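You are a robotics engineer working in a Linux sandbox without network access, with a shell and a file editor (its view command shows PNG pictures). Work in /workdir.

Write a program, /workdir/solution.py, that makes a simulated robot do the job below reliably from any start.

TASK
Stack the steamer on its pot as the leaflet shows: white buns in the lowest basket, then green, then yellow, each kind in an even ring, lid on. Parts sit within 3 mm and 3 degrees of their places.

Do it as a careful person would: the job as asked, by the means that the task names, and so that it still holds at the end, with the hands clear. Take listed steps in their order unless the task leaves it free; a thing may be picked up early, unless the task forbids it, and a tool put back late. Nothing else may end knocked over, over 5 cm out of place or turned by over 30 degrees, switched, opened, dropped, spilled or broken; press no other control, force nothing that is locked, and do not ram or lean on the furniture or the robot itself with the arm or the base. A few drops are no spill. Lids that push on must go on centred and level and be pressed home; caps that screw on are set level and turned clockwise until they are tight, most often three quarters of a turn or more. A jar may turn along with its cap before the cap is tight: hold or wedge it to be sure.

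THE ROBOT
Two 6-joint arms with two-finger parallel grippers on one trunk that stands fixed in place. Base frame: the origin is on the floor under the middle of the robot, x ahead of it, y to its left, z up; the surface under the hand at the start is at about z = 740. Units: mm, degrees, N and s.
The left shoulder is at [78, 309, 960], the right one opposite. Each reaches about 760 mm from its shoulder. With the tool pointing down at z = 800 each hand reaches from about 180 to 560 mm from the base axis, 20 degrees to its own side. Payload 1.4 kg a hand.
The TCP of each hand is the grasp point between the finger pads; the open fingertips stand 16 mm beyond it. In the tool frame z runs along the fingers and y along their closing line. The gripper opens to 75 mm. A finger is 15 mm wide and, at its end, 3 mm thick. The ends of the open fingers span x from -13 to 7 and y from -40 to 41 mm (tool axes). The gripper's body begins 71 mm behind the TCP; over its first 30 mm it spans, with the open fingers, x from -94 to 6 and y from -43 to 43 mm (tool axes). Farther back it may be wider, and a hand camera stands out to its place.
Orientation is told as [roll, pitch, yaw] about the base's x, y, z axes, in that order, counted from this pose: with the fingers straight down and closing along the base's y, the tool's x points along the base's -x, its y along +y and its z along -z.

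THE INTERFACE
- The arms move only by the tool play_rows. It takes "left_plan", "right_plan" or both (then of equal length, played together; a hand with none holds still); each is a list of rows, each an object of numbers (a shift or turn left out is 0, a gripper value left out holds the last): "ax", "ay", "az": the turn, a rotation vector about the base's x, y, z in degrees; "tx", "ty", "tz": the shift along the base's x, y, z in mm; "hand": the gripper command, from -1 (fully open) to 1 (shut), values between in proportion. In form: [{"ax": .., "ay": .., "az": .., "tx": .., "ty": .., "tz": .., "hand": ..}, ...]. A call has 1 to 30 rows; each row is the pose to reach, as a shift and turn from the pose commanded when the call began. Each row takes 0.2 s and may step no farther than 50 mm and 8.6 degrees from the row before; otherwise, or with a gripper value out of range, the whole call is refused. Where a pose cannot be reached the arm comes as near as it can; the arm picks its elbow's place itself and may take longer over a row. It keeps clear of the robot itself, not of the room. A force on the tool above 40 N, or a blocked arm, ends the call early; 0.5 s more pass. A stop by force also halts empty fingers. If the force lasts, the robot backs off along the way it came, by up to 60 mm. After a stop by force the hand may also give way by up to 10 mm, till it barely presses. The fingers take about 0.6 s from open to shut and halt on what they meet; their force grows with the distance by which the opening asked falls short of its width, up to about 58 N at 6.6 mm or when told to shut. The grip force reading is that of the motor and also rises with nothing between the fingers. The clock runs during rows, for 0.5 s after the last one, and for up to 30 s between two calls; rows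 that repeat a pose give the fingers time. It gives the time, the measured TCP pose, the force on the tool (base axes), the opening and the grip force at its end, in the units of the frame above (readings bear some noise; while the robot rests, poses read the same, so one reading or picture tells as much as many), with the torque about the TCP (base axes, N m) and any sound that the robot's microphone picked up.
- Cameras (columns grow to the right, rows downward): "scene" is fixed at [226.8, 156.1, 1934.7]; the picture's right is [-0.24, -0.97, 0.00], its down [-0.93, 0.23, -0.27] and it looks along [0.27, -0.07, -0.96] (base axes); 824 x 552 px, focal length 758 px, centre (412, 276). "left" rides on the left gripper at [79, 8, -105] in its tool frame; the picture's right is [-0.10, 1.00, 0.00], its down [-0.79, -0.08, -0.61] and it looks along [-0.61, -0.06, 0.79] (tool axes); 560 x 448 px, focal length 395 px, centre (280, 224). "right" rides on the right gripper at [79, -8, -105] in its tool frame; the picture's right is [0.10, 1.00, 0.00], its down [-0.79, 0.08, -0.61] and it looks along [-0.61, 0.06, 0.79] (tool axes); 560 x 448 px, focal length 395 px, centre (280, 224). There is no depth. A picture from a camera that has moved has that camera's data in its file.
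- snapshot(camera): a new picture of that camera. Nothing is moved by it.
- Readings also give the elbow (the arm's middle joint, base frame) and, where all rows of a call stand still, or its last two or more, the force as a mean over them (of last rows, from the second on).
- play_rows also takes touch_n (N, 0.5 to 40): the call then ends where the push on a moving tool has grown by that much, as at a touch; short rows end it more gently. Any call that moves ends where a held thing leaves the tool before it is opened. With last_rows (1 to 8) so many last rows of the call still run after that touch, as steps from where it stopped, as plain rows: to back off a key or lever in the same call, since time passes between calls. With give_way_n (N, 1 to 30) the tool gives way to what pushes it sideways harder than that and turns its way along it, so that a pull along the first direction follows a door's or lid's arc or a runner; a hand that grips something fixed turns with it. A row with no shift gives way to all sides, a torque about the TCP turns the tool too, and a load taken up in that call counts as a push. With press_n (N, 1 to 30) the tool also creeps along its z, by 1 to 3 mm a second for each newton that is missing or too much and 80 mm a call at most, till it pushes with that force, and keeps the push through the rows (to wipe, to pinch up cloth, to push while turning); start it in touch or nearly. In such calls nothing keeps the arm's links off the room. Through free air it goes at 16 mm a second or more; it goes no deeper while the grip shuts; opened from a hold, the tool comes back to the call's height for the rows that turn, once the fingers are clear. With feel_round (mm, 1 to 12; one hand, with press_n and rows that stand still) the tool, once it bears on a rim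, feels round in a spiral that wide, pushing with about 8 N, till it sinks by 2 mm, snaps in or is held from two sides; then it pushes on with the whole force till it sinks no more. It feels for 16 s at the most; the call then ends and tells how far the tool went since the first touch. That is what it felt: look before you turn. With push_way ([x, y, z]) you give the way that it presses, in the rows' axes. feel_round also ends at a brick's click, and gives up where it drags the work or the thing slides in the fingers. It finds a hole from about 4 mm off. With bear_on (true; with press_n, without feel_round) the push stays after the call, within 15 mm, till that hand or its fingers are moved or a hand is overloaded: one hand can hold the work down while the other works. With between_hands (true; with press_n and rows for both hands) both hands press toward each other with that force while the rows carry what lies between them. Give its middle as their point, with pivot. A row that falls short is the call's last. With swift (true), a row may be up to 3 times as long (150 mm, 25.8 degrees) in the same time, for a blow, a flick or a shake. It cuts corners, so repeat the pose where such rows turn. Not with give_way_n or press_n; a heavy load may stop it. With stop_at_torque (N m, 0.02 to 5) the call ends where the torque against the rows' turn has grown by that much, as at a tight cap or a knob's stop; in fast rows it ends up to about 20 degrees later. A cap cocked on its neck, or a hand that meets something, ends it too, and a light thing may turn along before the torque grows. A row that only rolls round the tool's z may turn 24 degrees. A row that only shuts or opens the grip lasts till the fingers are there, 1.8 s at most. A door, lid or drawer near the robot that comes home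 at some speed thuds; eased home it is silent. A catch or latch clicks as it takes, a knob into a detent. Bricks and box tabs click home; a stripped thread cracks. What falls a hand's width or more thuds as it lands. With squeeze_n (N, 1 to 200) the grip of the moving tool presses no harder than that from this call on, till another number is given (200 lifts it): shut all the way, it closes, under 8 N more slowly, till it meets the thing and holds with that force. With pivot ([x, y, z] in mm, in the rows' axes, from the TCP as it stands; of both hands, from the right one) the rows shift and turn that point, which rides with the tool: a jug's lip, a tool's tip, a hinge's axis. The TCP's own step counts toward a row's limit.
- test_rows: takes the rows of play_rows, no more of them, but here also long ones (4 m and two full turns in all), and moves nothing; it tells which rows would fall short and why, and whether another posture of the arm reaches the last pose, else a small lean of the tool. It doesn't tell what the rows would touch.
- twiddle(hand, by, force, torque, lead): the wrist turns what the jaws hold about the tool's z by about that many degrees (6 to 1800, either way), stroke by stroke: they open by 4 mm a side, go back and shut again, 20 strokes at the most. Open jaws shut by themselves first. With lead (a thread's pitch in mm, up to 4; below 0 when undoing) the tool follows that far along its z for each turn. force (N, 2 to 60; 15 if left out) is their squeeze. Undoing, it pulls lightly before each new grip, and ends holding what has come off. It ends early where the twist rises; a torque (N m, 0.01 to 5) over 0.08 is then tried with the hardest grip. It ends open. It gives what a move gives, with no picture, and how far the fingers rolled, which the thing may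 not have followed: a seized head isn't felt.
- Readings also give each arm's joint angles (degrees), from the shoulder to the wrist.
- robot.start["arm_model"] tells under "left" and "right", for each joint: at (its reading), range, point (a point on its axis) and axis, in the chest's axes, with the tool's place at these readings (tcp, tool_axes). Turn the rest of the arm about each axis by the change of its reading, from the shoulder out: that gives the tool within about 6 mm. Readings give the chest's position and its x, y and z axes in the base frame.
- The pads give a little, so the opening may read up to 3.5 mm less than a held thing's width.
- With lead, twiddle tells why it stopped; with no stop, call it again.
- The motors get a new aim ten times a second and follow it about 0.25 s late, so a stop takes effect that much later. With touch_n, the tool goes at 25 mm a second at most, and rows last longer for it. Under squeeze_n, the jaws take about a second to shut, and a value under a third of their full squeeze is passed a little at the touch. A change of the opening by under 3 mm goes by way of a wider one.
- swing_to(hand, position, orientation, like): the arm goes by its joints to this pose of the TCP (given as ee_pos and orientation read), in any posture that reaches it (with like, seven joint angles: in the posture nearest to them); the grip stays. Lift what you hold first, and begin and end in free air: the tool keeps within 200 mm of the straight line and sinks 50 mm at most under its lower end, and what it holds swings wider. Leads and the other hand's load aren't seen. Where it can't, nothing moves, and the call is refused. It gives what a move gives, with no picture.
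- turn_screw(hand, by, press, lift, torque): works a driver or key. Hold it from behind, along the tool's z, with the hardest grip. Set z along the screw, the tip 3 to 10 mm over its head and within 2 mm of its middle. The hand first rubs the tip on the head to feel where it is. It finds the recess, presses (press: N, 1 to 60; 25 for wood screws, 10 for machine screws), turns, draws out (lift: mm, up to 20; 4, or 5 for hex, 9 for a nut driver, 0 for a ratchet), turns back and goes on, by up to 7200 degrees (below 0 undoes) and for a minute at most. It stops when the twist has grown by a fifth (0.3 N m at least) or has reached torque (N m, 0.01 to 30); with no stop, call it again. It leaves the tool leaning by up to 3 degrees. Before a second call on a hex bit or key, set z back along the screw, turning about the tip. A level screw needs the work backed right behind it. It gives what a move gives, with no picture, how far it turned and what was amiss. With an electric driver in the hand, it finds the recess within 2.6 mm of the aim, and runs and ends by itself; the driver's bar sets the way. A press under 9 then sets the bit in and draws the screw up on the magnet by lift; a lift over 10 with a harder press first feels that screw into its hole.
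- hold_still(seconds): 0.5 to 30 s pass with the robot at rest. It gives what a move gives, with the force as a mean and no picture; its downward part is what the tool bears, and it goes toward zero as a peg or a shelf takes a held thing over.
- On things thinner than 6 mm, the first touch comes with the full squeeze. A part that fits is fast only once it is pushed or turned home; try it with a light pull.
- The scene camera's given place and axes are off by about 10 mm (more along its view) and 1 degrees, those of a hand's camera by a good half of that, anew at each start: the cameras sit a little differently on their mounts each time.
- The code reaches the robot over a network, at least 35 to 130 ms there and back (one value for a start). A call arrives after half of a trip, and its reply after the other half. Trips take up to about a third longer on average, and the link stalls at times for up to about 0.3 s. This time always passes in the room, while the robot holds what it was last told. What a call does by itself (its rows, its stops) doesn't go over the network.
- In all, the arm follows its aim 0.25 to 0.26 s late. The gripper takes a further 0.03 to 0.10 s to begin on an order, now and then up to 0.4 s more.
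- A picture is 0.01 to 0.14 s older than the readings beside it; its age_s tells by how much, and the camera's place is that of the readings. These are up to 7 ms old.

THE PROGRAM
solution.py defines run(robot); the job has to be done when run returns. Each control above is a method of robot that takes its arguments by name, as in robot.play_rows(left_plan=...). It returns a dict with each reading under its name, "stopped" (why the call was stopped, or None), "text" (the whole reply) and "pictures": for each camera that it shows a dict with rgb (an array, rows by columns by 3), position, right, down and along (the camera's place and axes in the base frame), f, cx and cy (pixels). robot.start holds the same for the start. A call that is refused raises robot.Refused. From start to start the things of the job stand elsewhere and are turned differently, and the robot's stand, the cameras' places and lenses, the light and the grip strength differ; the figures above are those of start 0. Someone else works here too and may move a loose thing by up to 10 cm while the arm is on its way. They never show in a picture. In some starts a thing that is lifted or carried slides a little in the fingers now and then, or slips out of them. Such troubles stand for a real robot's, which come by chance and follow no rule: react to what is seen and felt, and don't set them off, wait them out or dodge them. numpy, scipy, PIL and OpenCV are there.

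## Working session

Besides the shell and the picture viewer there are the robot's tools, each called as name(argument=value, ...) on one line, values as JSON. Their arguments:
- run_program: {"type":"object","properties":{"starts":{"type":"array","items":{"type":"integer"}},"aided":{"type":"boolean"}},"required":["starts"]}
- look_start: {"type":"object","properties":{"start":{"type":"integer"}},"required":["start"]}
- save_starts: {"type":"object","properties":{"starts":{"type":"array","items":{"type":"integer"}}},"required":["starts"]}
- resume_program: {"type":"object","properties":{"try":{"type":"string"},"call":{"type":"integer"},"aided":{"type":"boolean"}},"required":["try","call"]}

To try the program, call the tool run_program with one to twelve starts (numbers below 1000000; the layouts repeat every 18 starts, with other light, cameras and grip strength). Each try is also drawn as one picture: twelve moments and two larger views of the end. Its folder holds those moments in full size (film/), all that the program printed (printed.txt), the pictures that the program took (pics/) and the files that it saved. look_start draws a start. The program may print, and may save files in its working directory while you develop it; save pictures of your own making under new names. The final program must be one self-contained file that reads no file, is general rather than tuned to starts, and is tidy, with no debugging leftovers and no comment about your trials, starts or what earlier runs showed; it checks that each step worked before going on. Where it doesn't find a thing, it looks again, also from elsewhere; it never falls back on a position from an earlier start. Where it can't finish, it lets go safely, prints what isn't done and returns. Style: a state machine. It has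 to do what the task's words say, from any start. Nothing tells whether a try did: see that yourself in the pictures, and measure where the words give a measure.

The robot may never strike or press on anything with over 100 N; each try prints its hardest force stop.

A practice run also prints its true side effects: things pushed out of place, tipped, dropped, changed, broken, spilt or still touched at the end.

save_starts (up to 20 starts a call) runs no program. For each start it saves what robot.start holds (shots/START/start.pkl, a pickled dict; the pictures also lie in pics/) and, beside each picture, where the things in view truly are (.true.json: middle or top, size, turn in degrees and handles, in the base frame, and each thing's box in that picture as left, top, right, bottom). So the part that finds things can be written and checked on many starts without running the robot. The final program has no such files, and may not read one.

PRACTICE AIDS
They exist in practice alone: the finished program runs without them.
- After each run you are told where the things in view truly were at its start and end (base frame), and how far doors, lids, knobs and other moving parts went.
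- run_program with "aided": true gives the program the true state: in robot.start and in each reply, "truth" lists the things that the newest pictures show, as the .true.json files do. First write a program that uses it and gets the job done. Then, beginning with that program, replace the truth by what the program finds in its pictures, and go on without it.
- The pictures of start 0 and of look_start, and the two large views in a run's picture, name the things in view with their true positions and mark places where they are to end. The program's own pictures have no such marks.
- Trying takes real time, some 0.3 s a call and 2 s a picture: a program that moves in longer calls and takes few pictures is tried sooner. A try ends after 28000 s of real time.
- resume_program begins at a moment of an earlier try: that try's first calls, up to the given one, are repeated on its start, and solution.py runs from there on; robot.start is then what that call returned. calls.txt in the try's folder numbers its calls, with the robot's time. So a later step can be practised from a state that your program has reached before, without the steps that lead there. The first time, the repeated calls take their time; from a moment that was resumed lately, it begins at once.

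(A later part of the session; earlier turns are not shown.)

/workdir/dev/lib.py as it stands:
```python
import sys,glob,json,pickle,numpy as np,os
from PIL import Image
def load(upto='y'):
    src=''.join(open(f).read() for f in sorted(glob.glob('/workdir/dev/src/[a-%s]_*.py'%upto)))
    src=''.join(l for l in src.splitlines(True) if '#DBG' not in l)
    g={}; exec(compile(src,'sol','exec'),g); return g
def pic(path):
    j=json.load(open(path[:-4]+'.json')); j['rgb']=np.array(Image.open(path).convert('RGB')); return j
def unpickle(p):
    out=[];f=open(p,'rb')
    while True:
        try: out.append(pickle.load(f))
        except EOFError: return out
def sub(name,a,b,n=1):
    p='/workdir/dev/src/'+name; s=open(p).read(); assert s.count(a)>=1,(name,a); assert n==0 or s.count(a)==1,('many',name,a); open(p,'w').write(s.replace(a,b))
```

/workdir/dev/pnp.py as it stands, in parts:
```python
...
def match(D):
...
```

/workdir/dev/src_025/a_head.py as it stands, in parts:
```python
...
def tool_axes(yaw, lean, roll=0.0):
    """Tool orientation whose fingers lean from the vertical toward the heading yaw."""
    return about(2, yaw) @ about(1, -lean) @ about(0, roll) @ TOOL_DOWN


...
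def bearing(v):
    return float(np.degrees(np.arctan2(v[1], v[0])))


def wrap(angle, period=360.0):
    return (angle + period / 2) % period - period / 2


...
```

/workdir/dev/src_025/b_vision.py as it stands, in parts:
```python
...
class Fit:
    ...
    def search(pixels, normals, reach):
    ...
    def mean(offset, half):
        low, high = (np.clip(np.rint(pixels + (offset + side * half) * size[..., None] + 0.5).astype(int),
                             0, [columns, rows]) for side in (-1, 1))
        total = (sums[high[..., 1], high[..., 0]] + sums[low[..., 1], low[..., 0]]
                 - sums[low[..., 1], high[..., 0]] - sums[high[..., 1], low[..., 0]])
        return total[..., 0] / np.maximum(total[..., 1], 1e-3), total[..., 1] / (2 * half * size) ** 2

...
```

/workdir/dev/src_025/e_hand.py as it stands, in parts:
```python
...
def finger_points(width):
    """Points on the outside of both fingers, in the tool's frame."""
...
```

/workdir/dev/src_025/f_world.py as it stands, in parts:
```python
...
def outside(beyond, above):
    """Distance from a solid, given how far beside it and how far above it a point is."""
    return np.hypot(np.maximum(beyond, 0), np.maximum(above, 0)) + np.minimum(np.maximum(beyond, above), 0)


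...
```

```bash
cd /workdir; cat dev/src/g_plan.py; sed -n 1,110p dev/src/a_head.py
```

```text
# ---------------------------------------------------------------- planning

YAWS = np.arange(0, 360, 6.0)[:, None]
OPEN_TO_TAKE = {"white": 50.0, "green": 50.0, "yellow": 48.0, "basket": 22.0, "lid": 30.0}
OPEN_TO_LEAVE = {"white": 40.0, "green": 40.0, "yellow": 40.0, "basket": 22.0, "lid": 30.0}
GRIPPED = {"white": 33.0, "green": 33.0, "yellow": 31.0, "basket": 6.0, "lid": 8.0}
# Grips on a bun at the end of the reach: the fingers' lean, how far above its waist and how far past its axis.
STRETCHES = (50.5, 52, 53, 54, 55.5, 57, 59), (0, 1.5, 3, 5, 8), (4, 2, 0, -2, -4, -6)
SQUEEZE = {"white": 10, "green": 10, "yellow": 10, "basket": 40, "lid": 40}
# The room asked for round the hand's generous hull, less and less till a grip is found.
CLEARANCES = (2.5, 1.2, 0.9, -0.5, -3.0)
# How far a travelling tool may hang below its command.
SAG = 10.0


def stances(kind, yaw, least):
    """Ways to hold an upright part, by tool heading and variant: TCP from its middle, tool axes, awkwardness."""
    if kind == "lid":
        lean, roll = (grid.ravel() for grid in np.meshgrid(np.arange(-15, 31, 5.0), np.arange(-40, 41, 5.0)))
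        axes = tool_axes(yaw + np.array([[90.0], [-90.0]]), lean, roll)
        return (LID_BAR - LID_EDGE) * UP - axes @ PADS, axes, 0.03 * abs(lean) + 0.03 * abs(roll)
    if kind == "basket":
        lean, side = (grid.ravel() for grid in np.meshgrid(np.arange(10, 36, 5.0), [1, -1]))
        axes = tool_axes(YAWS, lean)
        depth = 22.0
        pad_middle = depth * (np.tan(np.radians(39.5 - lean)) - np.tan(np.radians(lean))) / 2
        offsets = (np.mean(BASKET_RIM) * side[:, None] * axes[..., 1] - depth * UP - axes @ [-1, 0, 16]
                   - pad_middle[:, None] * heading(YAWS))
        return offsets, axes, 0.06 * abs(lean - 20)
    # Leaning fingers reach past the bun's axis. At the end of the reach, a higher grip keeps the camera off the table.
    ways = [(lean, 0, 4 * ramp(lean, 15, 45)) for lean in np.r_[-35, -30, -23, -16, -10:46:5, 48:56:2.5]]
    ways += [(lean, 3, 4) for lean in np.arange(53, 62, 2.0)]
    ways = [(*way, roll) for way in ways for roll in ([0] if kind == "yellow" else [0, -7, 7])]
    # With less room to choose from, the bun may come to lie this much farther out on the fingertips.
    outward = np.interp(least, (-3, -0.5, 1, 1.1), (6.0, 5.0, 3.5, -9.0))
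    ways += [(lean, higher, past, 0) for lean, higher, past in product(*STRETCHES)
                if higher * np.cos(np.radians(lean)) - past * np.sin(np.radians(lean)) < outward]
    lean, higher, past, roll = np.array(ways).T
    axes = tool_axes(YAWS, lean, roll)
    offsets = (WAISTS[kind] - BUN_MIDDLE + higher[:, None]) * UP - axes @ [0, 0, 10.5] + past[:, None] * heading(YAWS)
    lowest = (axes[..., 2, :] @ finger_points(OPEN_TO_TAKE[kind]).T).min(-1) + offsets[..., 2] + BUN_MIDDLE
    offsets[..., 2] += np.maximum(2.8 - lowest, 0)
    awkward = 0.02 * abs(lean - 10) + 0.1 * np.maximum(-10 - lean, 0) + 0.25 * higher
    return offsets, axes, awkward + (lean > 50) * (0.3 * (4 - past) + 0.6 * higher)


def overhang(points, radii, margin):
    """How far each set of balls has to go forward to rise past the robot's plate by a margin."""
    under = (points[..., 2] - radii < PLATE_TOP) & (abs(points[..., 1]) < PLATE_SIDE + margin)
    return (under * (PLATE_FRONT + margin + radii - points[..., 0])).max(-1, initial=0)


def berth_at(world, point):
    """The room that a hand leaves to the stack while it works at a point, or None where it works in the stack."""
    return None if world.in_stack(point) else 10.0


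def rate(world, hand, kind, point, positions, axes, widths, without):
    """Merit and clearance of tool poses for a part at a point, which are reached from straight above.

    A nearly straight elbow, with which the tool is hard to place, counts as a small clearance.
    """
    rise = rise_at(world, kind, point)
    angles, ease = hand.model.solve(positions, axes)
    ease = np.minimum(ease, hand.model.solve(positions + rise * UP, axes)[1])
    bend = angles[..., 2]
    clear, risk = np.full(ease.shape, -99.0), 0.004 * abs(angles[..., 5]) + 6 * np.exp((7 - bend) / 5)
    reached = ease > 1
    if reached.any():
        body = hand.body(angles[reached], widths)
        clear[reached] = world.clearance(*body, without, rise, berth_at(world, point))
        risk[reached] += 0.05 * world.by_leaflet(body[0]).max(-1) + 0.04 * overhang(*body[:2], 32)
    merit = -6 * np.exp(-clear / 2.5) - 4 * np.exp(-np.maximum(ease, 0) / 8) - risk
    return merit, np.minimum(clear, (bend - 9) / 3.5)


def rise_at(world, kind, point):
    """How far above its place a part is brought before it is lowered."""
    if kind not in OUTLINES:
        return 26.0
    return BASKET_DEPTH + 10 if world.in_stack(point) else 40.0


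def opening_at(world, kind, point):
    return OPEN_TO_LEAVE[kind] + 2 if kind in OUTLINES and world.in_stack(point) else OPEN_TO_TAKE[kind]


class Grips:
    """The grips with which a hand can take a thing at middle, a given line of it counting as upright."""

    def __init__(self, world, hand, thing, middle, upright, least):
        self.world, self.hand, self.thing, self.upright, self.least = world, hand, thing, upright, least
        kind, self.tilt = thing.kind, tilt_to(upright)
        self.offsets, self.axes, awkward = stances(kind, thing.yaw, least)
        positions, axes = middle + self.offsets @ self.tilt.T, self.tilt @ self.axes
        widths = opening_at(world, kind, middle), GRIPPED[kind]
        merit, clear = rate(world, hand, kind, middle, positions, axes, widths, thing)
        merit -= awkward + world.hidden(positions + 40 * UP + axes @ hand.mount[0], middle)
        failures = sum(np.einsum("...ij,ij", axes, failed) > 2.7 for failed in thing.failed_grips)
        merit -= np.where(failures > 1, np.inf, 5 * failures)
        if kind in OUTLINES:
            askew = abs(axes[..., 1] @ thing.axis)
            merit -= np.where((askew > 0.2) & (upright[2] < 1), np.inf, 9 * askew)
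        self.merit = np.where(clear < least, -np.inf, merit)

    def _leaving(self, goal, spin):
        """The merit of setting the thing down at goal, spun by some degrees."""
        world, kind, spun, least = self.world, self.thing.kind, about(2, spin), self.least
        merit, clear = rate(world, self.hand, kind, goal, goal + self.offsets @ spun.T + UP, spun @ self.axes,
                            OPEN_TO_LEAVE[kind], self.thing)
        if kind in OUTLINES and world.in_stack(goal):
            # A bun may have to do with what room its place has.
            least = np.clip(clear.max() - 0.6, max(least - 3, CLEARANCES[-1]), least)
        return np.where(clear < least, -np.inf, merit)

    def best(self, goal, yaw=None):
        """The best grip that also serves at goal, as the TCP from the middle, the tool's axes and the line, or None."""
        if np.isinf(self.merit).all():
            return None
        if yaw is None:
            total = self.merit + self._leaving(goal, 0).max(0)
        else:
            total = self.merit + np.maximum(*(self._leaving(goal, yaw - self.thing.yaw + half) for half in (0, 180)))
        best = np.unravel_index(np.argmax(total), total.shape)
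        if np.isinf(total[best]):
            return None
        return self.tilt @ self.offsets[best], self.tilt @ self.axes[best], self.upright


def plan_set_down(world, hand, goal, goal_yaw):
    """The best heading at which to set the held part down at goal, or None."""
    hold = hand.hold
    yaws = np.arange(0, 360, 3.0) if goal_yaw is None else goal_yaw + np.array([0, 180.0])
    axes = about(2, yaws) @ hold.axes.T
    merit, clear = rate(world, hand, hold.kind, goal, goal + UP - axes @ hold.middle, axes,
                        OPEN_TO_LEAVE[hold.kind], None)
    merit -= 0.002 * np.linalg.norm(rotvec_of(axes @ hand.pose[1].T), axis=1)
    best = np.argmax(merit)
    dbg('  set-down yaw', yaws[best], 'clear', clear[best].round(1), 'tool', tool_text(axes[best]))  #DBG
    return yaws[best] if clear[best] > -2 else None


def viewpoints(world, hand, point, distance, slant, way=np.zeros(3)):
    """Some readings at which a point shows clear of the fingers, from about that distance, slant and way."""
    yaw, lean, roll, away = (grid.ravel() for grid in np.meshgrid(
        np.arange(0, 360, 10.0), np.arange(-22, 41, 7.0), [0, -12, 12.0], distance * np.array([0.9, 1, 1.15])))
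    axes = tool_axes(yaw, lean, roll)
    aside = -0.3 * np.sign(hand.hold.middle[1]) if hand.hold and hand.hold.kind == "basket" else 0.0
    sight = axes @ hand.mount[1] @ unit(np.array([aside, -0.29, 1]))
    angles, ease = hand.model.solve(point - away[:, None] * sight - axes @ hand.mount[0], axes)
    merit = (-abs(np.degrees(np.arccos(-sight[:, 2])) - slant) / 10 - 4 * abs(away / distance - 1)
             - abs(angles - hand.angles).sum(1) / 150 - 9 * world.hidden(point - away[:, None] * sight, point)
             + 3 * sight @ way)
    for unreached in hand.unreached:
        ease[abs(angles - unreached)[:, :3].max(1) < 8] = 0
    order = np.flatnonzero(ease > 5)[np.argsort(-merit[ease > 5])][:500]
    if len(order):
        body = hand.body(angles[order], 75.0, hand.hold)
        off_leaflet = world.by_leaflet(body[0]).max(1) <= np.clip(world.by_leaflet(point) - 50, 0, 50)
        over_table = (abs(body[0][..., 1]) + body[1]).max(1) < max(ROOM_SIDE, abs(point[1]) + 30)
        order = order[(world.clearance(*body) > 20) & off_leaflet & over_table]
    return [angles[order[rank]] for rank in (0, 5, 25, 100) if rank < len(order)]


def peeps(world, hand, view, position, axes, up):
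    """Some readings beside and above a tool pose from which much of the stack's rim shows past the held part."""
    shifts = np.array([far * heading(way) + (up + more) * UP for far in np.arange(0, 201 + up, 15.0)
                       for way in np.arange(0, 360, 20.0) for more in (0, 30, 60)])
    rim = world.top.middle + rim_points(BASKET_RIM[1], 0)
    now = hand.pose
    shown = view.sees(now[0] + (rim - position - shifts[:, None]) @ axes @ now[1].T).mean(1)
    angles, ease = hand.model.solve(position + shifts, np.broadcast_to(axes, (len(shifts), 3, 3)))
    merit = np.minimum(shown, 0.8 if up else 0.55) - np.linalg.norm(shifts, axis=1) / 500
    order = np.flatnonzero((ease > 0.5) & (shown > 0.35))
    order = order[np.argsort(-merit[order])][:60]
    if len(order):
        order = order[world.clearance(*hand.body(angles[order], hand.width, hand.hold)) > 12]
    if len(order): dbg('  peep', shifts[order[0]].round(), shown[order[0]])  #DBG
    return angles[order[::15]]


def column(hand, angles, top, pull, margin):
    """Readings that raise the tool to a height.

    It comes out from under the robot's plate, draws in where the reach ends and leans where a joint does.
    """
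    position, axes = hand.model.tool(angles)
    position = position + [overhang(*hand.body(angles, hand.width, hand.hold)[:2], margin), 0, 0]
    heights = np.linspace(position[2], top, int((top - position[2]) / 25) + 2)[1:]
    inward = unit((hand.kinematics.base - position) * [1, 1, 0])
    stops = position * [1, 1, 0] + heights[:, None, None] * UP + np.arange(0, 300, 8.0)[:, None] * inward
    options = hand.model.solve(stops, axes)[0]
    first = np.argmax(options[..., 2] > 14, axis=1)
    raised = [*options[np.arange(len(heights)), first], options[-1, first[-1]:][:pull // 8 + 1][-1]]
    return [angles, *np.clip(raised, *hand.kinematics.limits.T)]


def kept_low(world, hand, path):
    """A path sunk toward its lower end wherever there is room, so that what slips out has not far to fall."""
    positions, axes = hand.model.tool(path)
    track, z = positions * [1, 1, 0], positions[:, 2]
    heights = np.linspace(z, np.minimum(z, min(z[0], z[-1]) + 8), 10)
    lowest, sinking = z.copy(), np.arange(len(path))
    for height in heights[1:]:
        angles, ease = hand.model.solve((track + (height[:, None] - SAG) * UP)[sinking], axes[sinking])
        body = hand.body(angles, hand.width, hand.hold)
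        sinking = sinking[(ease > 3) & (world.clearance(*body) > 20) & (world.by_leaflet(body[0]).max(1) == 0)]
        if not len(sinking):
            break
        lowest[sinking] = height[sinking]
    lowest[[0, -1]] = z[[0, -1]]
    swept = np.linalg.norm(np.diff(track, axis=0), axis=1) + 100 * np.linalg.norm(np.diff(axes[..., 0], axis=0), axis=1)
    gone = np.r_[0, np.cumsum(swept)]
    sunk = np.minimum((lowest - 2 * abs(gone[:, None] - gone)).max(1), z)
    dbg('  low', hand.hold.kind, round(gone[-1]), *(np.interp(np.linspace(1, gone[-1] - 1, 9), gone, h).round().astype(int) for h in (z, sunk)))  #DBG
    return np.where((sunk < z - 1)[:, None], hand.model.solve(track + sunk[:, None] * UP, axes)[0], path)


def route(world, hand, goal):
    """A path of readings up, across and down that keeps clear of the things, or None."""
    start = hand.angles
    lowest = max(hand.model.tool(angles)[0][2] for angles in (start, goal))
    best, best_score = None, -np.inf
    for rise, style in product((0, 25, 55, 90, 130, 180, 240), ((0, 35), (100, 35), (0, 15))):
        up, down = (column(hand, angles, lowest + rise, *style) for angles in (start, goal))
        stops = np.array(up + down[::-1])
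        path = np.vstack([np.linspace(a, b, int(abs(b - a).max() / 1.5) + 2)[:-1]
                          for a, b in zip(stops, stops[1:])] + [goal])
        clear = world.clearance(*hand.body(path, hand.width, hand.hold))
        gone = np.r_[0, np.cumsum(np.linalg.norm(np.diff(hand.model.tool(path)[0], axis=0), axis=1))]
        # Near its ends a path need not be much clearer than they are.
        needs = [np.minimum(clear[0] + gain * gone, clear[-1] + gain * (gone[-1] - gone)) - 2 for gain in (0.25, 0.1)]
        score, least = (clear - np.minimum(needs, [[22], [8]])).min(1)
        if least > -2 and score > best_score:
            best, best_score = path, score
        if score >= 0:
            break
    if best_score < -4: dbg('  route score', round(best_score, 1))  #DBG
    return kept_low(world, hand, best) if hand.hold and best is not None else best
"""Stacks a bamboo steamer on its pot and fills it as its leaflet shows.

The arms' readings are some degrees off, so every picture of a known part
refines a model of each arm's error, and every grasp and set-down is aimed
from a picture taken just before it. Units: mm, degrees, N.
"""
from contextlib import suppress
from copy import copy
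from itertools import chain, islice, product

import cv2
import numpy as np
from scipy.spatial.transform import Rotation

UP = np.array([0.0, 0.0, 1.0])
TOOL_DOWN = np.diag([-1.0, 1.0, -1.0])
HANDS = ("left", "right")

# The parts. Outlines are (radius, height) pairs.
TABLE_Z = 740.0
TRAY_FLOOR = 4.0
POT_HEIGHT, POT_RIM = 75.0, (63.5, 81.0)
BASKET_HEIGHT, BASKET_RIM = 54.0, (64.0, 70.0)
BUN_OUTLINE = np.array([(11.1, 0), (13.8, 1.5), (15.6, 4), (16.6, 7), (16.8, 10), (16.1, 13.5),
                        (14.5, 17), (11.9, 20.6), (8.6, 23.8), (3.3, 28.7)], float)
DUMPLING_OUTLINE = np.array([(13, 0), (14.5, 2), (15.4, 7), (15.4, 25), (3, 30)], float)
OUTLINES = {"white": BUN_OUTLINE, "green": BUN_OUTLINE, "yellow": DUMPLING_OUTLINE}
BUN_MIDDLE, FILLING_RADIUS = 13.0, 11.5
TIPPED_TILTS = {"white": (54.0, 99.0, 134.0), "green": (54.0, 99.0, 134.0), "yellow": (92.0, 158.0)}
TRAY_SIDE, TRAY_HEIGHT = 300.0, 12.0
FOOT, BASKET_DEPTH, BEVEL = 7.0, 43.0, 0.8
LID_EDGE, LID_BAR, LID_HEIGHT = 24.0, 45.5, 51.0
WEAVE_DEPTH, WEAVE_PERIOD, WEAVE_ANGLE = 2.0, 25.75, 45.0
POT_HANDLE_DROP, POT_HANDLE_TUBE = 17.2, 4.2
POT_HANDLE = dict(start=80.0, reach=107.8, half=27.9, corner=14.2)
WAISTS = {"white": 10.0, "green": 10.0, "yellow": 15.0}
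RIMS = {"pot": POT_RIM, "basket": BASKET_RIM, "lid": BASKET_RIM}
MIDDLES = {"pot": POT_HEIGHT, "basket": BASKET_HEIGHT, "lid": LID_EDGE, **dict.fromkeys(OUTLINES, BUN_MIDDLE)}

# The leaflet: each basket's kind of bun, their number and their ring's radius.
LAYERS = (("white", 5, 38.2), ("green", 5, 38.2), ("yellow", 4, 34.8))

# The robot. A finger's edge is (x, thickness, z) in the tool's frame.
FINGER_EDGE = np.array([(6.1, 21.5, -45.8), (5.7, 7.5, -11.2), (6.0, 2.4, 16.1), (4.8, 0, 16),
                        (-7.9, 0, 15.8), (-45, 1.6, -29.1)])
PADS = np.array([-2.0, 0.0, 7.0])
LINK_MASSES = (1.2, 1.0, 0.5, 0.9)
ELBOW_RANGE = (6.0, 140.0)
PARKING = (36.0, 220.0, 1000.0, -3.0)
TRUNK_FRONT, TRUNK_SIDE, ROOM_SIDE = 70.0, 170.0, 660.0
PLATE_FRONT, PLATE_SIDE, PLATE_TOP, PLATE_BOTTOM = 165.0, 445.0, 858.0, 818.0


# ---------------------------------------------------------------- geometry

def turn(rotvec):
    """Matrix of a rotation vector in degrees."""
    return Rotation.from_rotvec(rotvec, degrees=True).as_matrix()


def about(axis, degrees):
    """Matrices of turns about the x, y or z axis."""
    a = np.radians(degrees)
    i, j = (axis + 1) % 3, (axis + 2) % 3
    matrix = np.zeros(np.shape(a) + (3, 3))
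    matrix[..., axis, axis] = 1
    matrix[..., i, i] = matrix[..., j, j] = np.cos(a)
    matrix[..., j, i], matrix[..., i, j] = np.sin(a), -np.sin(a)
    return matrix


def apply(matrices, vectors):
    return (matrices @ np.asarray(vectors)[..., None])[..., 0]


def rotvec_of(matrix):
    return Rotation.from_matrix(matrix).as_rotvec(degrees=True)


def tool_axes(yaw, lean, roll=0.0):
    """Tool orientation whose fingers lean from the vertical toward the heading yaw."""
    return about(2, yaw) @ about(1, -lean) @ about(0, roll) @ TOOL_DOWN


def tilt_to(axis):
    """The least turn that takes the vertical to an axis."""
    across = np.cross(UP, axis)
    return turn(np.degrees(np.arctan2(np.linalg.norm(across), axis[2])) * unit(across + 1e-12))


def unit(v):
    return v / np.linalg.norm(v, axis=-1, keepdims=True)


def heading(degrees):
    a = np.radians(degrees)
    return np.stack([np.cos(a), np.sin(a), np.zeros_like(a)], -1)


def bearing(v):
    return float(np.degrees(np.arctan2(v[1], v[0])))


def wrap(angle, period=360.0):
    return (angle + period / 2) % period - period / 2


def ramp(x, low, high):
    return np.clip((x - low) / (high - low), 0.0, 1.0)
```

```bash
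cd /workdir; for s in 188 214; do grep -B1 "CHECK green" runs/025_start$s/debug.txt | grep -v "^--" | sed "s/\.0\b//g; s/, /,/g" | cut -c1-330 | head -16; echo; done
```

```text
[413 649 54]    truth ('b',[397,232,909,-90],[-1.2,0.3,-0.4],-0.5) ('g',[366,255,879,105],[-0.8,0.1,-0.5])
[413 649 54] CHECK green [[0.4,0.2,-0.1]]
[434 684 55]    truth ('b',[397,232,909,-90],[-1.2,0.5,-0.3],-0.4) ('g',[366,255,879,105],[-0.7,0.6,-0.5]) ('g',[366,209,879,90],[-2,0.6,-0.3])
[434 684 55] CHECK green [[0.5,0.6,-0.1],[-0.6,-0.5,0]]
[455 716 57]    truth ('b',[397,232,909,-90],[-1.3,0.4,-0.4],-0.5) ('g',[408,269,879,149],[-0.9,0.2,-0.4]) ('g',[366,209,879,90],[-2.4,0.7,-0.3]) ('g',[366,254,879,106],[-1.6,1.2,-0.4])
[455 716 57] CHECK green [[-0.4,0.5,-0],[-0.8,-0.3,0],[-0.2,0.2,-0.1]]
[474 747 59]    truth ('b',[397,232,909,-90],[-1.4,0.5,-0.3],-0.5) ('g',[408,269,879,149],[-1,0.6,-0.3]) ('g',[409,195,879,-83],[-1.9,0.8,-0.2]) ('g',[366,254,879,106],[-1.7,1.5,-0.4]) ('g',[366,209,879,90],[-2,1,-0.3])
[474 747 59] CHECK green [[-0.4,0.9,-0.1],[0,-0.3,0.1],[-0.4,0.4,-0.1],[-0.4,-0.2,-0.1]]
[498 786 61]    truth ('b',[398,230,909,-89],[-1.8,0.4,-0.3],-1.5) ('g',[437,232,879,1],[-2.5,0.5,-0.3]) ('g',[367,252,879,107],[-1.8,0.9,-0.3]) ('g',[408,268,879,150],[-1.4,0.4,-0.4]) ('g',[368,205,879,92],[-2.6,0.8,-0.3]) ('g',[412,192,879,-81],[-2.8,0.3,-0.2])
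[498 786 61] CHECK green [[0.3,2.3,0.1],[-0.1,-0.1,-0],[-1.4,1.8,-0.1],[0.3,-2.3,0.1],[1.5,-1.7,0.2]]
[518 817 63]    truth ('b',[398,229,909,-89],[-1.8,1.3,-0.5],-1.5) ('g',[436,232,879,1],[-1.4,0.4,0.1]) ('g',[367,251,879,107],[-2,1.4,-0.4]) ('g',[412,192,879,-81],[-2.6,0.4,0]) ('g',[407,268,879,150],[-0.9,0.3,-0.4]) ('g',[366,206,879,80],[-1.5,1.2,-0.5])
[518 817 63] CHECK green [[0.4,2.4,0.6],[-0.3,-0.4,0.1],[1.8,-1.5,0.5],[-1.9,1.8,0.1],[-0.5,-0.8,-0]]
[538 846 65]    truth ('b',[398,229,909,-89],[-1.8,1.1,-0.5],-1.5) ('g',[436,232,879,1],[-1.3,0.1,0.2]) ('g',[366,251,879,107],[-1.6,1,-0.3]) ('g',[366,206,879,80],[-1.6,1,-0.7]) ('g',[412,192,879,-81],[-2.7,0.1,0.1]) ('g',[409,265,879,143],[-0.9,0.6,-0.5])
[538 846 65] CHECK green [[0.4,2.3,0.7],[-0.9,-0.6,0.2],[-0.6,-0.8,-0.2],[1.6,-1.6,0.7],[0.1,-0.7,0]]
[559 876 67]    truth ('b',[398,229,909,-89],[-1.8,1,-0.5],-1.5) ('g',[409,265,879,143],[-1,0.5,-0.5]) ('g',[366,251,879,107],[-1.6,0.9,-0.4]) ('g',[436,232,879,1],[-1.7,-0,0.2]) ('g',[410,194,879,-78],[-1.8,0.4,-0.5]) ('g',[366,206,879,80],[-1.9,0.7,-0.2])
[559 876 67] CHECK green [[0,-0.8,0],[-0.9,-0.7,0.2],[0.1,2.2,0.7],[0.5,0.8,0],[-1,-1,0.3]]

[339 594 36]    truth ('b',[512,90,909,-90],[2.7,0.6,-1.1],-0.5) ('g',[482,113,879,-44],[2.6,0.6,-1.2])
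[339 594 36] CHECK green [[0.6,0.5,-0.1]]
[384 677 41]    truth ('b',[512,90,909,-90],[2.5,0.6,-1],-0.4) ('g',[482,113,879,-44],[2.2,0.8,-1.1]) ('g',[483,68,879,-29],[3.1,1,-1])
[384 677 41] CHECK green [[0.6,0.7,-0.1],[2.6,0.8,-0]]
[411 717 42]    truth ('b',[512,88,909,-91],[2.5,2.4,-1.3],0.4) ('g',[482,112,879,-45],[2.6,1.9,-0.7]) ('g',[479,64,879,-23],[2.7,2,-1.3])
[411 717 42] CHECK green [[0.8,0.9,0.6],[-1.7,-2.1,0]]
[432 752 44]    truth ('b',[512,88,909,-91],[2.5,2,-1.2],0.3) ('g',[480,66,879,-30],[3,1.6,-1.2]) ('g',[481,116,879,-44],[2.5,1.2,-0.5])
[432 752 44] CHECK green [[-0.4,-0.1,0],[-0.3,4.6,0.7]]
[457 794 45]    truth ('b',[512,88,909,-91],[2.4,1.7,-1],0.2) ('g',[480,66,879,-30],[2.6,1.4,-0.5]) ('g',[479,111,879,-43],[3,1.1,-1])
[457 794 45] CHECK green [[-0.6,-0.1,0.5],[-1.7,-0.3,-0]]
[482 836 47]    truth ('b',[512,88,909,-91],[2.3,1.7,-0.9],0.3) ('g',[480,66,879,-30],[2.5,1.5,-0.5]) ('g',[526,123,879,139],[2.4,1.6,-0.8]) ('g',[479,111,879,-43],[2.8,1.2,-0.9])
[482 836 47] CHECK green [[-0.6,-0,0.4],[2,-1.3,0.1],[-1.8,-0.2,-0]]
[516 889 49]    truth ('b',[512,88,909,-91],[2.2,1.6,-1],0.3) ('g',[480,66,879,-30],[2.4,1.5,-0.5]) ('g',[480,111,879,-43],[1.7,1.4,-0.8]) ('g',[525,125,879,143],[1.8,2,-0.9])
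[516 889 49] CHECK green [[-0.6,0.1,0.5],[-1.8,0.1,0.1],[0.5,1.3,0.1]]
[560 972 53]    truth ('b',[512,88,909,-91],[2.1,1.4,-0.9],0.3) ('g',[480,111,879,-43],[1.7,0.9,-0.8]) ('g',[525,125,879,143],[1.6,1.4,-0.8]) ('g',[480,66,879,-30],[2.4,1.2,-0.5]) ('g',[524,53,879,-106],[1.9,0.6,-0.9])
[560 972 53] CHECK green [[-1.7,-0.1,0.1],[0.4,0.9,0.2],[-0.6,0,0.5],[0.4,0.8,0]]
```

```bash
cd /workdir; cat dev/src/e_hand.py
```

```text
# ---------------------------------------------------------------- the hands

class Trouble(Exception):
    """A step did not go as planned."""


def finger_points(width):
    """Points on the outside of both fingers, in the tool's frame."""
    z = np.array([16, 11, 5, -2, -9, -15, -21, -27, -33, -39, -46, -58.0])
    near = np.interp(-z, [-16, 11, 46, 58], [2.6, 7.5, 21.5, 24])
    far = np.interp(-z, [-16, 29, 35, 45], [-8, -47.5, -57.5, -81])
    rows = [np.c_[6 + share * (far - 6), width / 2 + near + share * (1.2 - 0.45 * near), z]
            for share in (0, 0.33, 0.66, 1)]
    half = np.vstack(rows + [np.c_[far, np.full(len(z), width / 2), z][:8]])
    return np.vstack([half, half * [1, -1, 1]])


def rim_points(radius, height, count=24):
    return radius * heading(np.arange(count) * 360.0 / count) + height * UP


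def silhouette(kind):
    """Points whose hull is a part, about its middle."""
    if kind in OUTLINES:
        return np.vstack([rim_points(radius, height - BUN_MIDDLE, 12) for radius, height in OUTLINES[kind][::2]])
    points = np.vstack([rim_points(BASKET_RIM[1], height) for height in (0, FOOT - MIDDLES[kind])]
                       + [rim_points(BASKET_RIM[0], -MIDDLES[kind])])
    return np.vstack([points, rim_points(24, LID_HEIGHT - LID_EDGE, 8)]) if kind == "lid" else points


class Hold:
    """A part in a hand: its middle and the axes that are to be level when it is set down, in the tool's frame.

    A tipped bun may not come quite upright with these; tip is its own axis among them.
    """

    def __init__(self, kind, middle, axes, tip, doubted):
        self.kind, self.middle, self.axes, self.tip, self.doubted = kind, middle, axes, tip, doubted
        self.cov, self.held_up = np.diag([1.1, 0.5, 1.1]) ** 2, False

    def points(self):
        return self.middle + silhouette(self.kind) @ (self.axes @ tilt_to(self.tip)).T

    def measure(self, view):
        """Updates the hold from a view posed in the tool's frame; returns whether the part showed."""
        return self._measure_bun(view) if self.kind in OUTLINES else self._measure_round(view)

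    def _measure_bun(self, view):
        fit = find_held_bun(view, self.kind, self.middle, self.axes @ self.tip)
        dbg('  hold', self.kind, self.middle.round(1), 'fit', fit.origin.round(1), round(fit.support, 2), round(fit.seen, 2))  #DBG
        if fit.support < 0.55 or fit.seen < 0.25:
            return False
        sight, change = fit.origin - view.position, fit.origin - self.middle
        noise = (np.linalg.inv(fit.information[:3, :3] + 1e-3 * np.eye(3)) + np.outer(sight, sight) * 0.025 ** 2
                 + 0.3 * np.eye(3))
        if change @ np.linalg.solve(self.cov + noise, change) > 9:
            self.cov = self.cov + np.diag([25.0, 0.5, 25.0])
        gain = self.cov @ np.linalg.inv(self.cov + noise)
        self.middle, self.cov = self.middle + gain @ change, self.cov - gain @ self.cov + 0.1 * np.eye(3)
        return True

    def _measure_round(self, view):
        fit = find_held(view, self.kind, self.middle, self.axes[:, 2])
        dbg('  hold', self.kind, self.middle.round(1), 'fit', fit.origin.round(1), 'tilt', np.degrees(fit.axis - self.axes[:, 2]).round(1), round(fit.support, 2), round(fit.seen, 2))  #DBG
        if fit.support < 0.66:
            return False
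        level = tilt_to(fit.axis)
        yaw, before = YAW_FINDERS[self.kind](view, fit), bearing(self.axes[:, 0] @ level)
        dbg('  hold yaw', None if yaw is None else round(wrap(yaw - before, 180), 1))  #DBG
        self.middle = fit.origin
        self.axes = level @ about(2, before + (0 if yaw is None else wrap(yaw - before, 180)))
        return True


class Hand:
    """One arm with its gripper and its camera."""

    def __init__(self, robot, name, belief):
        start = robot.start
        self.robot, self.name, self.hold = robot, name, None
        self.greys, self.solids, self.unreached = [], [], []
        self.kinematics = Kinematics(start["arm_model"][name], np.array(start["chest position"]))
        self._note(start)
        self.commanded = self.read
        self.model = ArmModel(self.kinematics, belief, self.angles)
        view = View(start["pictures"][name])
        self.given_mount = (view.position - self.read[0]) @ self.read[1], self.read[1].T @ view.axes
        self.mount, self.mount_support = self.given_mount, 0.0
        self.calibrate(start["pictures"][name])

    def _note(self, reply):
        orientation = Rotation.from_euler("xyz", reply[self.name + "_orientation"], degrees=True)
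        self.read = np.array(reply[self.name + "_ee_pos"]), orientation.as_matrix() @ TOOL_DOWN
        self.width = reply[self.name + "_gripper_width"]

    @property
    def angles(self):
        return self.kinematics.angles(*self.read)[0]

    @property
    def pose(self):
        return self.model.tool(self.angles)

    @property
    def parking(self):
        swing, *rest = PARKING
        return self.posture(np.sign(self.kinematics.base[1]) * swing, *rest)

    def posture(self, swing, radius, z, lean):
        position = self.kinematics.base * [1, 1, 0] + radius * heading(swing) + z * UP
        return self.kinematics.angles(position, tool_axes(swing, lean))[0]

    def make_room_for(self, other):
        """Notes the solids that stand for both arms' bases and for the other arm where it parks."""
        links = other.kinematics.chain(other.parking)[0]
        self.solids = [(hand.kinematics.base, -99, 75, 1030, 0) for hand in (self, other)]
        self.solids += [(links[index], -99, radius, 1400, 0) for index, radius in ((1, 65), (2, 70), (4, 95))]

    def calibrate(self, picture):
        """Learns the table's grey and, from the fingers, how the camera sits."""
        view = View(picture)
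        self.greys.append(view.grey)
        if self.mount_support < 0.9:
            view.position, view.axes = self.given_mount
            position, axes, support = fit_mount(view, self.width)
            if support > max(self.mount_support, 0.5):
                self.mount, self.mount_support = (position, axes), support

    def view(self, calibrating=False):
        """A new picture, with the hand masked out."""
        picture = self.robot.snapshot(camera=self.name)["pictures"][self.name]
        if calibrating:
            self.calibrate(picture)
        view = View(picture, np.median(self.greys, axis=0))
        axes = view.axes @ self.given_mount[1].T
        self.read = view.position - axes @ self.given_mount[0], axes
        self.model.arrive(self.angles)
        view.position, view.axes = self.mount
        view.hide(*hand_hulls(self.width))
        self.aim(view)
        return view

    def camera(self, angles, errors=None):
        position, axes = self.model.tool(angles, errors)
        return position + axes @ self.mount[0], axes @ self.mount[1]

    def aim(self, view):
        view.position, view.axes = self.camera(self.angles)

    def take_hold(self, thing, upright):
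        """Notes how a thing lies in the fingers that have just shut on it, and what is to be upright of it."""
        position, axes = self.pose
        middle = (thing.middle - position) @ axes
        own = axes.T @ tilt_to(upright) @ about(2, thing.yaw)
        middle[1] = {"basket": np.sign(middle[1]) * (BASKET_RIM[1] - 3.2),
                     "lid": (LID_EDGE - LID_BAR) * own[1, 2]}.get(thing.kind, 6 * own[1, 2])
        self.hold = Hold(thing.kind, middle, own, thing.axis @ axes @ own, thing.doubted or thing.tipped)

    def holds(self):
        return self.width > (20 if self.hold.kind in OUTLINES else 1.5)

    def see_hold(self, view):
        """Measures the held part in a view and masks it out; returns whether it showed."""
        view.position, view.axes = self.mount
        shown = self.hold.measure(view)
        view.hide(self.hold.points())
        self.aim(view)
        return shown

    def body(self, angles, widths, hold=None):
        """Balls that cover the hand at these openings, the forearm and a held part, with the robot's solids."""
        balls = [(x, y, -86, 16) for x in (-9, -44, -79) for y in (-34, 0, 34)]
        balls += [(*corner, 3) for corner in product((-94, 6), (-43, 43), (-71, -101))]
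        balls += [(-44, 0, -125, 40), (-44, 0, -166, 48)]
        position, axes = self.given_mount
        camera = position + axes @ [0, 2, -13]
        balls += [(*camera, 12.5)] + [(*camera + axes @ corner, 3) for corner in product((-8.5, 8.5), repeat=3)]
        balls += [(*camera + share * ([-44, 0, -140] - camera), 7) for share in (0.16, 0.27, 0.38, 0.49)]
        points = np.vstack([finger_points(width) for width in np.ravel(widths)] + ([hold.points()] if hold else []))
        balls = np.vstack([np.pad(points, ((0, 0), (0, 1))), balls])
        links, axes = self.model.links(angles)
        _, elbow, end, wrist, tcp = np.moveaxis(links, -2, 0)
        motor = 40 * np.cross(unit(wrist - end), heading(angles[..., 0] + 90))
        arm = np.stack([end, end + 0.3 * (elbow - end), end + 0.6 * (elbow - end), wrist + motor,
                        (wrist + end) / 2 + motor], -2)
        points = tcp[..., None, :] + balls[:, :3] @ np.swapaxes(axes, -1, -2)
        return np.concatenate([points, arm], -2), np.r_[balls[:, 3], 52, 45, 45, 46, 46], self.solids

    def play(self, positions, axes, **options):
        """Plays poses as the arm reads them and lets it come to rest; returns False where the call was cut short."""
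        rests = int(np.interp(self.kinematics.angles(positions[-1], axes[-1])[0][2], (30, 70), (3, 1)))
        positions, axes = (np.concatenate([poses, poses[[-1] * rests]]) for poses in (positions, axes))
        for first in range(0, len(positions), 30):
            part = slice(first, first + 30)
            shifts = np.c_[positions[part] - self.commanded[0], rotvec_of(axes[part] @ self.commanded[1].T)]
            rows = [dict(zip(("tx", "ty", "tz", "ax", "ay", "az"), row)) for row in shifts.tolist()]
            reply = self.robot.play_rows(**{self.name + "_plan": rows}, **options)
            self._note(reply)
            self.commanded = positions[part][-1], axes[part][-1]
            if reply["stopped"] or "out of reach" in reply["text"]:
                dbg('CUT', self.name, reply["stopped"], [l for l in reply["text"].splitlines() if 'reach' in l], self.lag())  #DBG
                self.commanded = self.read
                return False
            if self.lag() > 25 or "leant on" in reply["text"]:
                dbg('CUT lag', self.lag(), "leant on" in reply["text"])  #DBG
                return False
        return True

    def lag(self):
        return np.linalg.norm(self.commanded[0] - self.read[0])

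    def follow(self, path):
        """Moves along a list of joint readings, gently at both ends."""
        points, axes = self.kinematics.chain(path)
        turns = np.linalg.norm(rotvec_of(axes[1:] @ np.swapaxes(axes[:-1], 1, 2)), axis=1)
        steps = np.max([np.linalg.norm(np.diff(points[:, -1], axis=0), axis=1) / 36, turns / 7.5,
                        abs(np.diff(path[:, 2])) / np.interp(path[1:, 2], (15, 60), (3, 7))], axis=0)
        length = np.r_[0, np.cumsum(steps + 1e-6)]
        speeds = np.ones(int(length[-1]) + 3)
        speeds[[0, 1, -2, -1]] *= 0.4, 0.8, 0.7, 0.3
        marks = np.cumsum(speeds) / speeds.sum() * length[-1]
        points, axes = self.kinematics.chain(np.stack([np.interp(marks, length, joint) for joint in path.T], -1))
        if not self.play(points[:, -1], axes):
            return False
        # In free air the tool trails its command only by the joints' friction.
        lag, twist = self.commanded[0] - self.read[0], rotvec_of(self.commanded[1] @ self.read[1].T)
        self.commanded = self.read[0] + np.clip(lag, -8, 8), turn(np.clip(twist, -2, 2)) @ self.read[1]
        return True

    def back_off(self, path):
        """Goes some way back along a path on which the arm was stopped."""
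        reached = np.argmin(abs(path - self.angles).sum(1))
        self.unreached.append(path[-1])
        self.follow(np.vstack([self.kinematics.angles(*self.commanded)[0], path[:reached + 1][::-1][:15]]))

    def slide(self, position, axes, step=15.0, gain=1.0, outright=False, **options):
        """Moves the tool straight by what separates it from a true pose, as far as the arm reaches.

        A pose commanded outright makes no allowance for the joints' friction.
        """
        points, goal = self.kinematics.chain(self.model.solve(position, axes)[0])
        start = self.commanded if outright else self.read
        shift, twist = gain * (points[-1] - start[0]), gain * rotvec_of(goal @ start[1].T)
        # With the elbow nearly straight, a command that reaches too far or too short throws the tool up or down.
        spare = max(self.kinematics.angles(points[-1], goal)[1], 1.6)
        short = self.kinematics.angles(self.commanded[0] + shift, turn(twist) @ self.commanded[1])[1] - spare
        leeway = 0.3 * max(spare - 5, 0)
        shift += (short - np.clip(short, -leeway, leeway)) * unit(points[2] - points[0])

        def poses(shares):
            return self.commanded[0] + shares[:, None] * shift, turn(shares[:, None] * twist) @ self.commanded[1]

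        shares = np.linspace(0, 1, 41)
        share = shares[self.kinematics.reaches(*poses(shares))].max(initial=0)
        if share < 1: dbg('  SHORT', share)  #DBG
        count = int(share * max(np.linalg.norm(shift) / step, np.linalg.norm(twist) / 4)) + 1
        played = share > 0 and self.play(*poses(share * np.arange(1, count + 1) / count), **options)
        dbg('  slide', np.round(shift, 1), np.round(twist, 1), 'err', np.round(self.pose[0] - position, 1), 'lag', np.round(self.commanded[0] - self.read[0], 1))  #DBG
        return played

    def settle(self, position, axes, across=0.6, up=1.0, tries=6, point=np.zeros(3)):
        """Corrects the arm's friction till a point of the tool is in place; returns what is left."""
        for attempt in range(tries):
            free = self.slide(position, axes, gain=0.7 if attempt else 1.0)
            now = self.pose
            error = now[0] + now[1] @ point - position - axes @ point
            if (np.hypot(*error[:2]) < across and abs(error[2]) < up) or self.lag() > 12 or not free:
                break
        return error

    def grip(self, width, **options):
        row = {"hand": float(np.clip(1 - width / 37.5, -1, 1))}
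        self._note(self.robot.play_rows(**{self.name + "_plan": [row]}, **options))
```

```bash
cd /workdir; cat > dev/push.py <<'EOF'
"""bun releases in the stack: modelled wall clearance against the basket's true shift"""
import sys; sys.path.insert(0,'/workdir/dev')
from lib import *
import re
g=load(); globals().update({k:g[k] for k in('finger_points','tool_axes','outside','bearing','wrap')})
np.set_printoptions(precision=1,suppress=True,linewidth=200)
rows=[]
for run in sys.argv[1:]:
    F='/workdir/runs/'+run
    if not os.path.exists(F+'/calls.pkl'): continue
    C=unpickle(F+'/calls.pkl'); V=unpickle(F+'/views.pkl')
    if not any(o.get('truth') for _,_,o in C): continue
    clear=None
    for l in open(F+'/debug.txt'):
        m=re.search(r'set-down yaw \S+ clear (\S+)',l)
        if m: clear=float(m[1])
        m=re.match(r'\[(\d+) .*?\]   released \[(.*?)\] \((.*?)\) w (\S+)',l)
        if not m or float(m[4])<35: continue
        i=int(m[1]); p=np.array(m[2].split(),float); ang=np.array(m[3].split(),float)
        v=[v for v in V if v['call']<i][-1]; top=[t for t in v['things'] if t[4]]
        if not top or np.hypot(*(top[0][1]-p)[:2])>60: continue
        c=top[0][1]
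        def tr(rng):
            for j in rng:
                for t in C[j][2].get('truth') or []:
                    if t['name']=='bamboo basket' and abs(t['centre'][2]+27-c[2])<5 and np.hypot(*(c[:2]-t['centre'][:2]))<15: return np.r_[t['centre'][:2],t['yaw']]
        a,b,b2=tr(range(i-1,i-12,-1)),tr([i]),tr(range(i+2,min(i+9,len(C))))
        if a is None or b2 is None: continue
        P0=finger_points(40); P=p+P0@tool_axes(*ang).T; r=np.hypot(*(P-c)[:,:2].T); d=outside(np.maximum(64-r,r-70),P[:,2]-c[2]); k=d.argmin()
        slot=bearing(p-c)
        rows.append((run[:3]+run[9:],i,round((c[2]-862)/47),round(slot),round(wrap(ang[0]-slot)),ang[1],ang[2],clear,round(d[k],1),P0[k],round(bearing(P[k]-c)),round(p[2]-c[2],1),None if b is None else b-a,b2-a))
pickle.dump(rows,open('/tmp/push.pkl','wb'))
print(len(rows))
for r in rows:
    if np.hypot(*r[-1][:2])>1.3: print(*r)
D=np.array([(r[8],np.hypot(*r[-1][:2]),r[-1][:2]@[np.cos(np.radians(r[10])),np.sin(np.radians(r[10]))]) for r in rows])
for lo,hi in ((-9,1),(1,2),(2,3),(3,4),(4,5),(5,7),(7,30)):
    s=(D[:,0]>=lo)&(D[:,0]<hi); print(lo,hi,s.sum(),(D[s,1]>0.5).mean().round(2),(D[s,1]>1.3).mean().round(2),D[s,2].mean().round(2))
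EOF
python3 dev/push.py $(cd runs; ls -d 019_* 020_* 021_* 022_* 025_*) 2>&1 | head -50
```

```text
649
019109 175 0 76 -20 45.0 1.0 3.6 3.1 [-8.  22.6 16. ] 91 -25.8 [1. 1. 0.] [1. 1. 0.]
01995 766 2 94 -62 53.0 0.0 -0.3 -0.1 [  6.   36.3 -33. ] 135 -15.2 [-1.  1.  0.] [-1.  1.  0.]
022130 126 0 142 176 -0.0 -7.0 7.9 7.7 [  6.   33.9 -27. ] 100 -22.7 [1. 1. 0.] [1. 1. 0.]
022130 526 1 75 -165 10.0 7.0 1.9 1.5 [  6.   31.5 -21. ] 52 -22.0 [1. 1. 0.] [1. 1. 0.]
022142 722 2 94 -52 45.0 -1.0 0.2 0.3 [  6.   38.7 -39. ] 143 -22.6 [-1.  1.  0.] [-1.  1.  0.]
022146 295 0 3 -33 57.0 1.0 2.9 3.9 [-8.  22.6 16. ] 12 -20.6 [1. 1. 0.] [1. 1. 0.]
022178 141 0 -144 -177 15.0 0.0 1.0 -0.2 [  6.   33.9 -27. ] -174 -24.7 [0. 0. 0.] [-1. -1.  0.]
025184 706 2 89 -179 25.0 0.0 1.2 0.9 [  6.   33.9 -27. ] 58 -21.0 [1. 2. 0.] [1. 2. 0.]
025187 99 0 -139 -125 -10.0 6.0 2.7 3.9 [-45.7  28.8 -27. ] 156 -18.2 [-2.  1.  1.] [-2.  1.  1.]
025188 493 1 0 -126 -10.0 7.0 3.0 3.3 [-45.7  28.8 -27. ] -64 -19.9 [ 1. -2.  1.] [ 1. -2.  1.]
025196 163 0 74 -19 53.0 -8.0 2.6 2.1 [  6.  44. -58.] 156 -24.0 [-1.  0.  0.] [-1.  1.  0.]
025214 406 1 -146 170 15.0 -7.0 1.4 1.6 [  6.  -31.5 -21. ] -122 -20.7 [ 0. -2. -1.] [ 0. -2. -1.]
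-9 1 25 0.52 0.16 0.46
1 2 60 0.13 0.03 0.12
2 3 88 0.07 0.01 0.04
3 4 115 0.08 0.03 0.07
4 5 139 0.03 0.0 0.0
5 7 148 0.0 0.0 0.0
7 30 74 0.03 0.01 0.01
```

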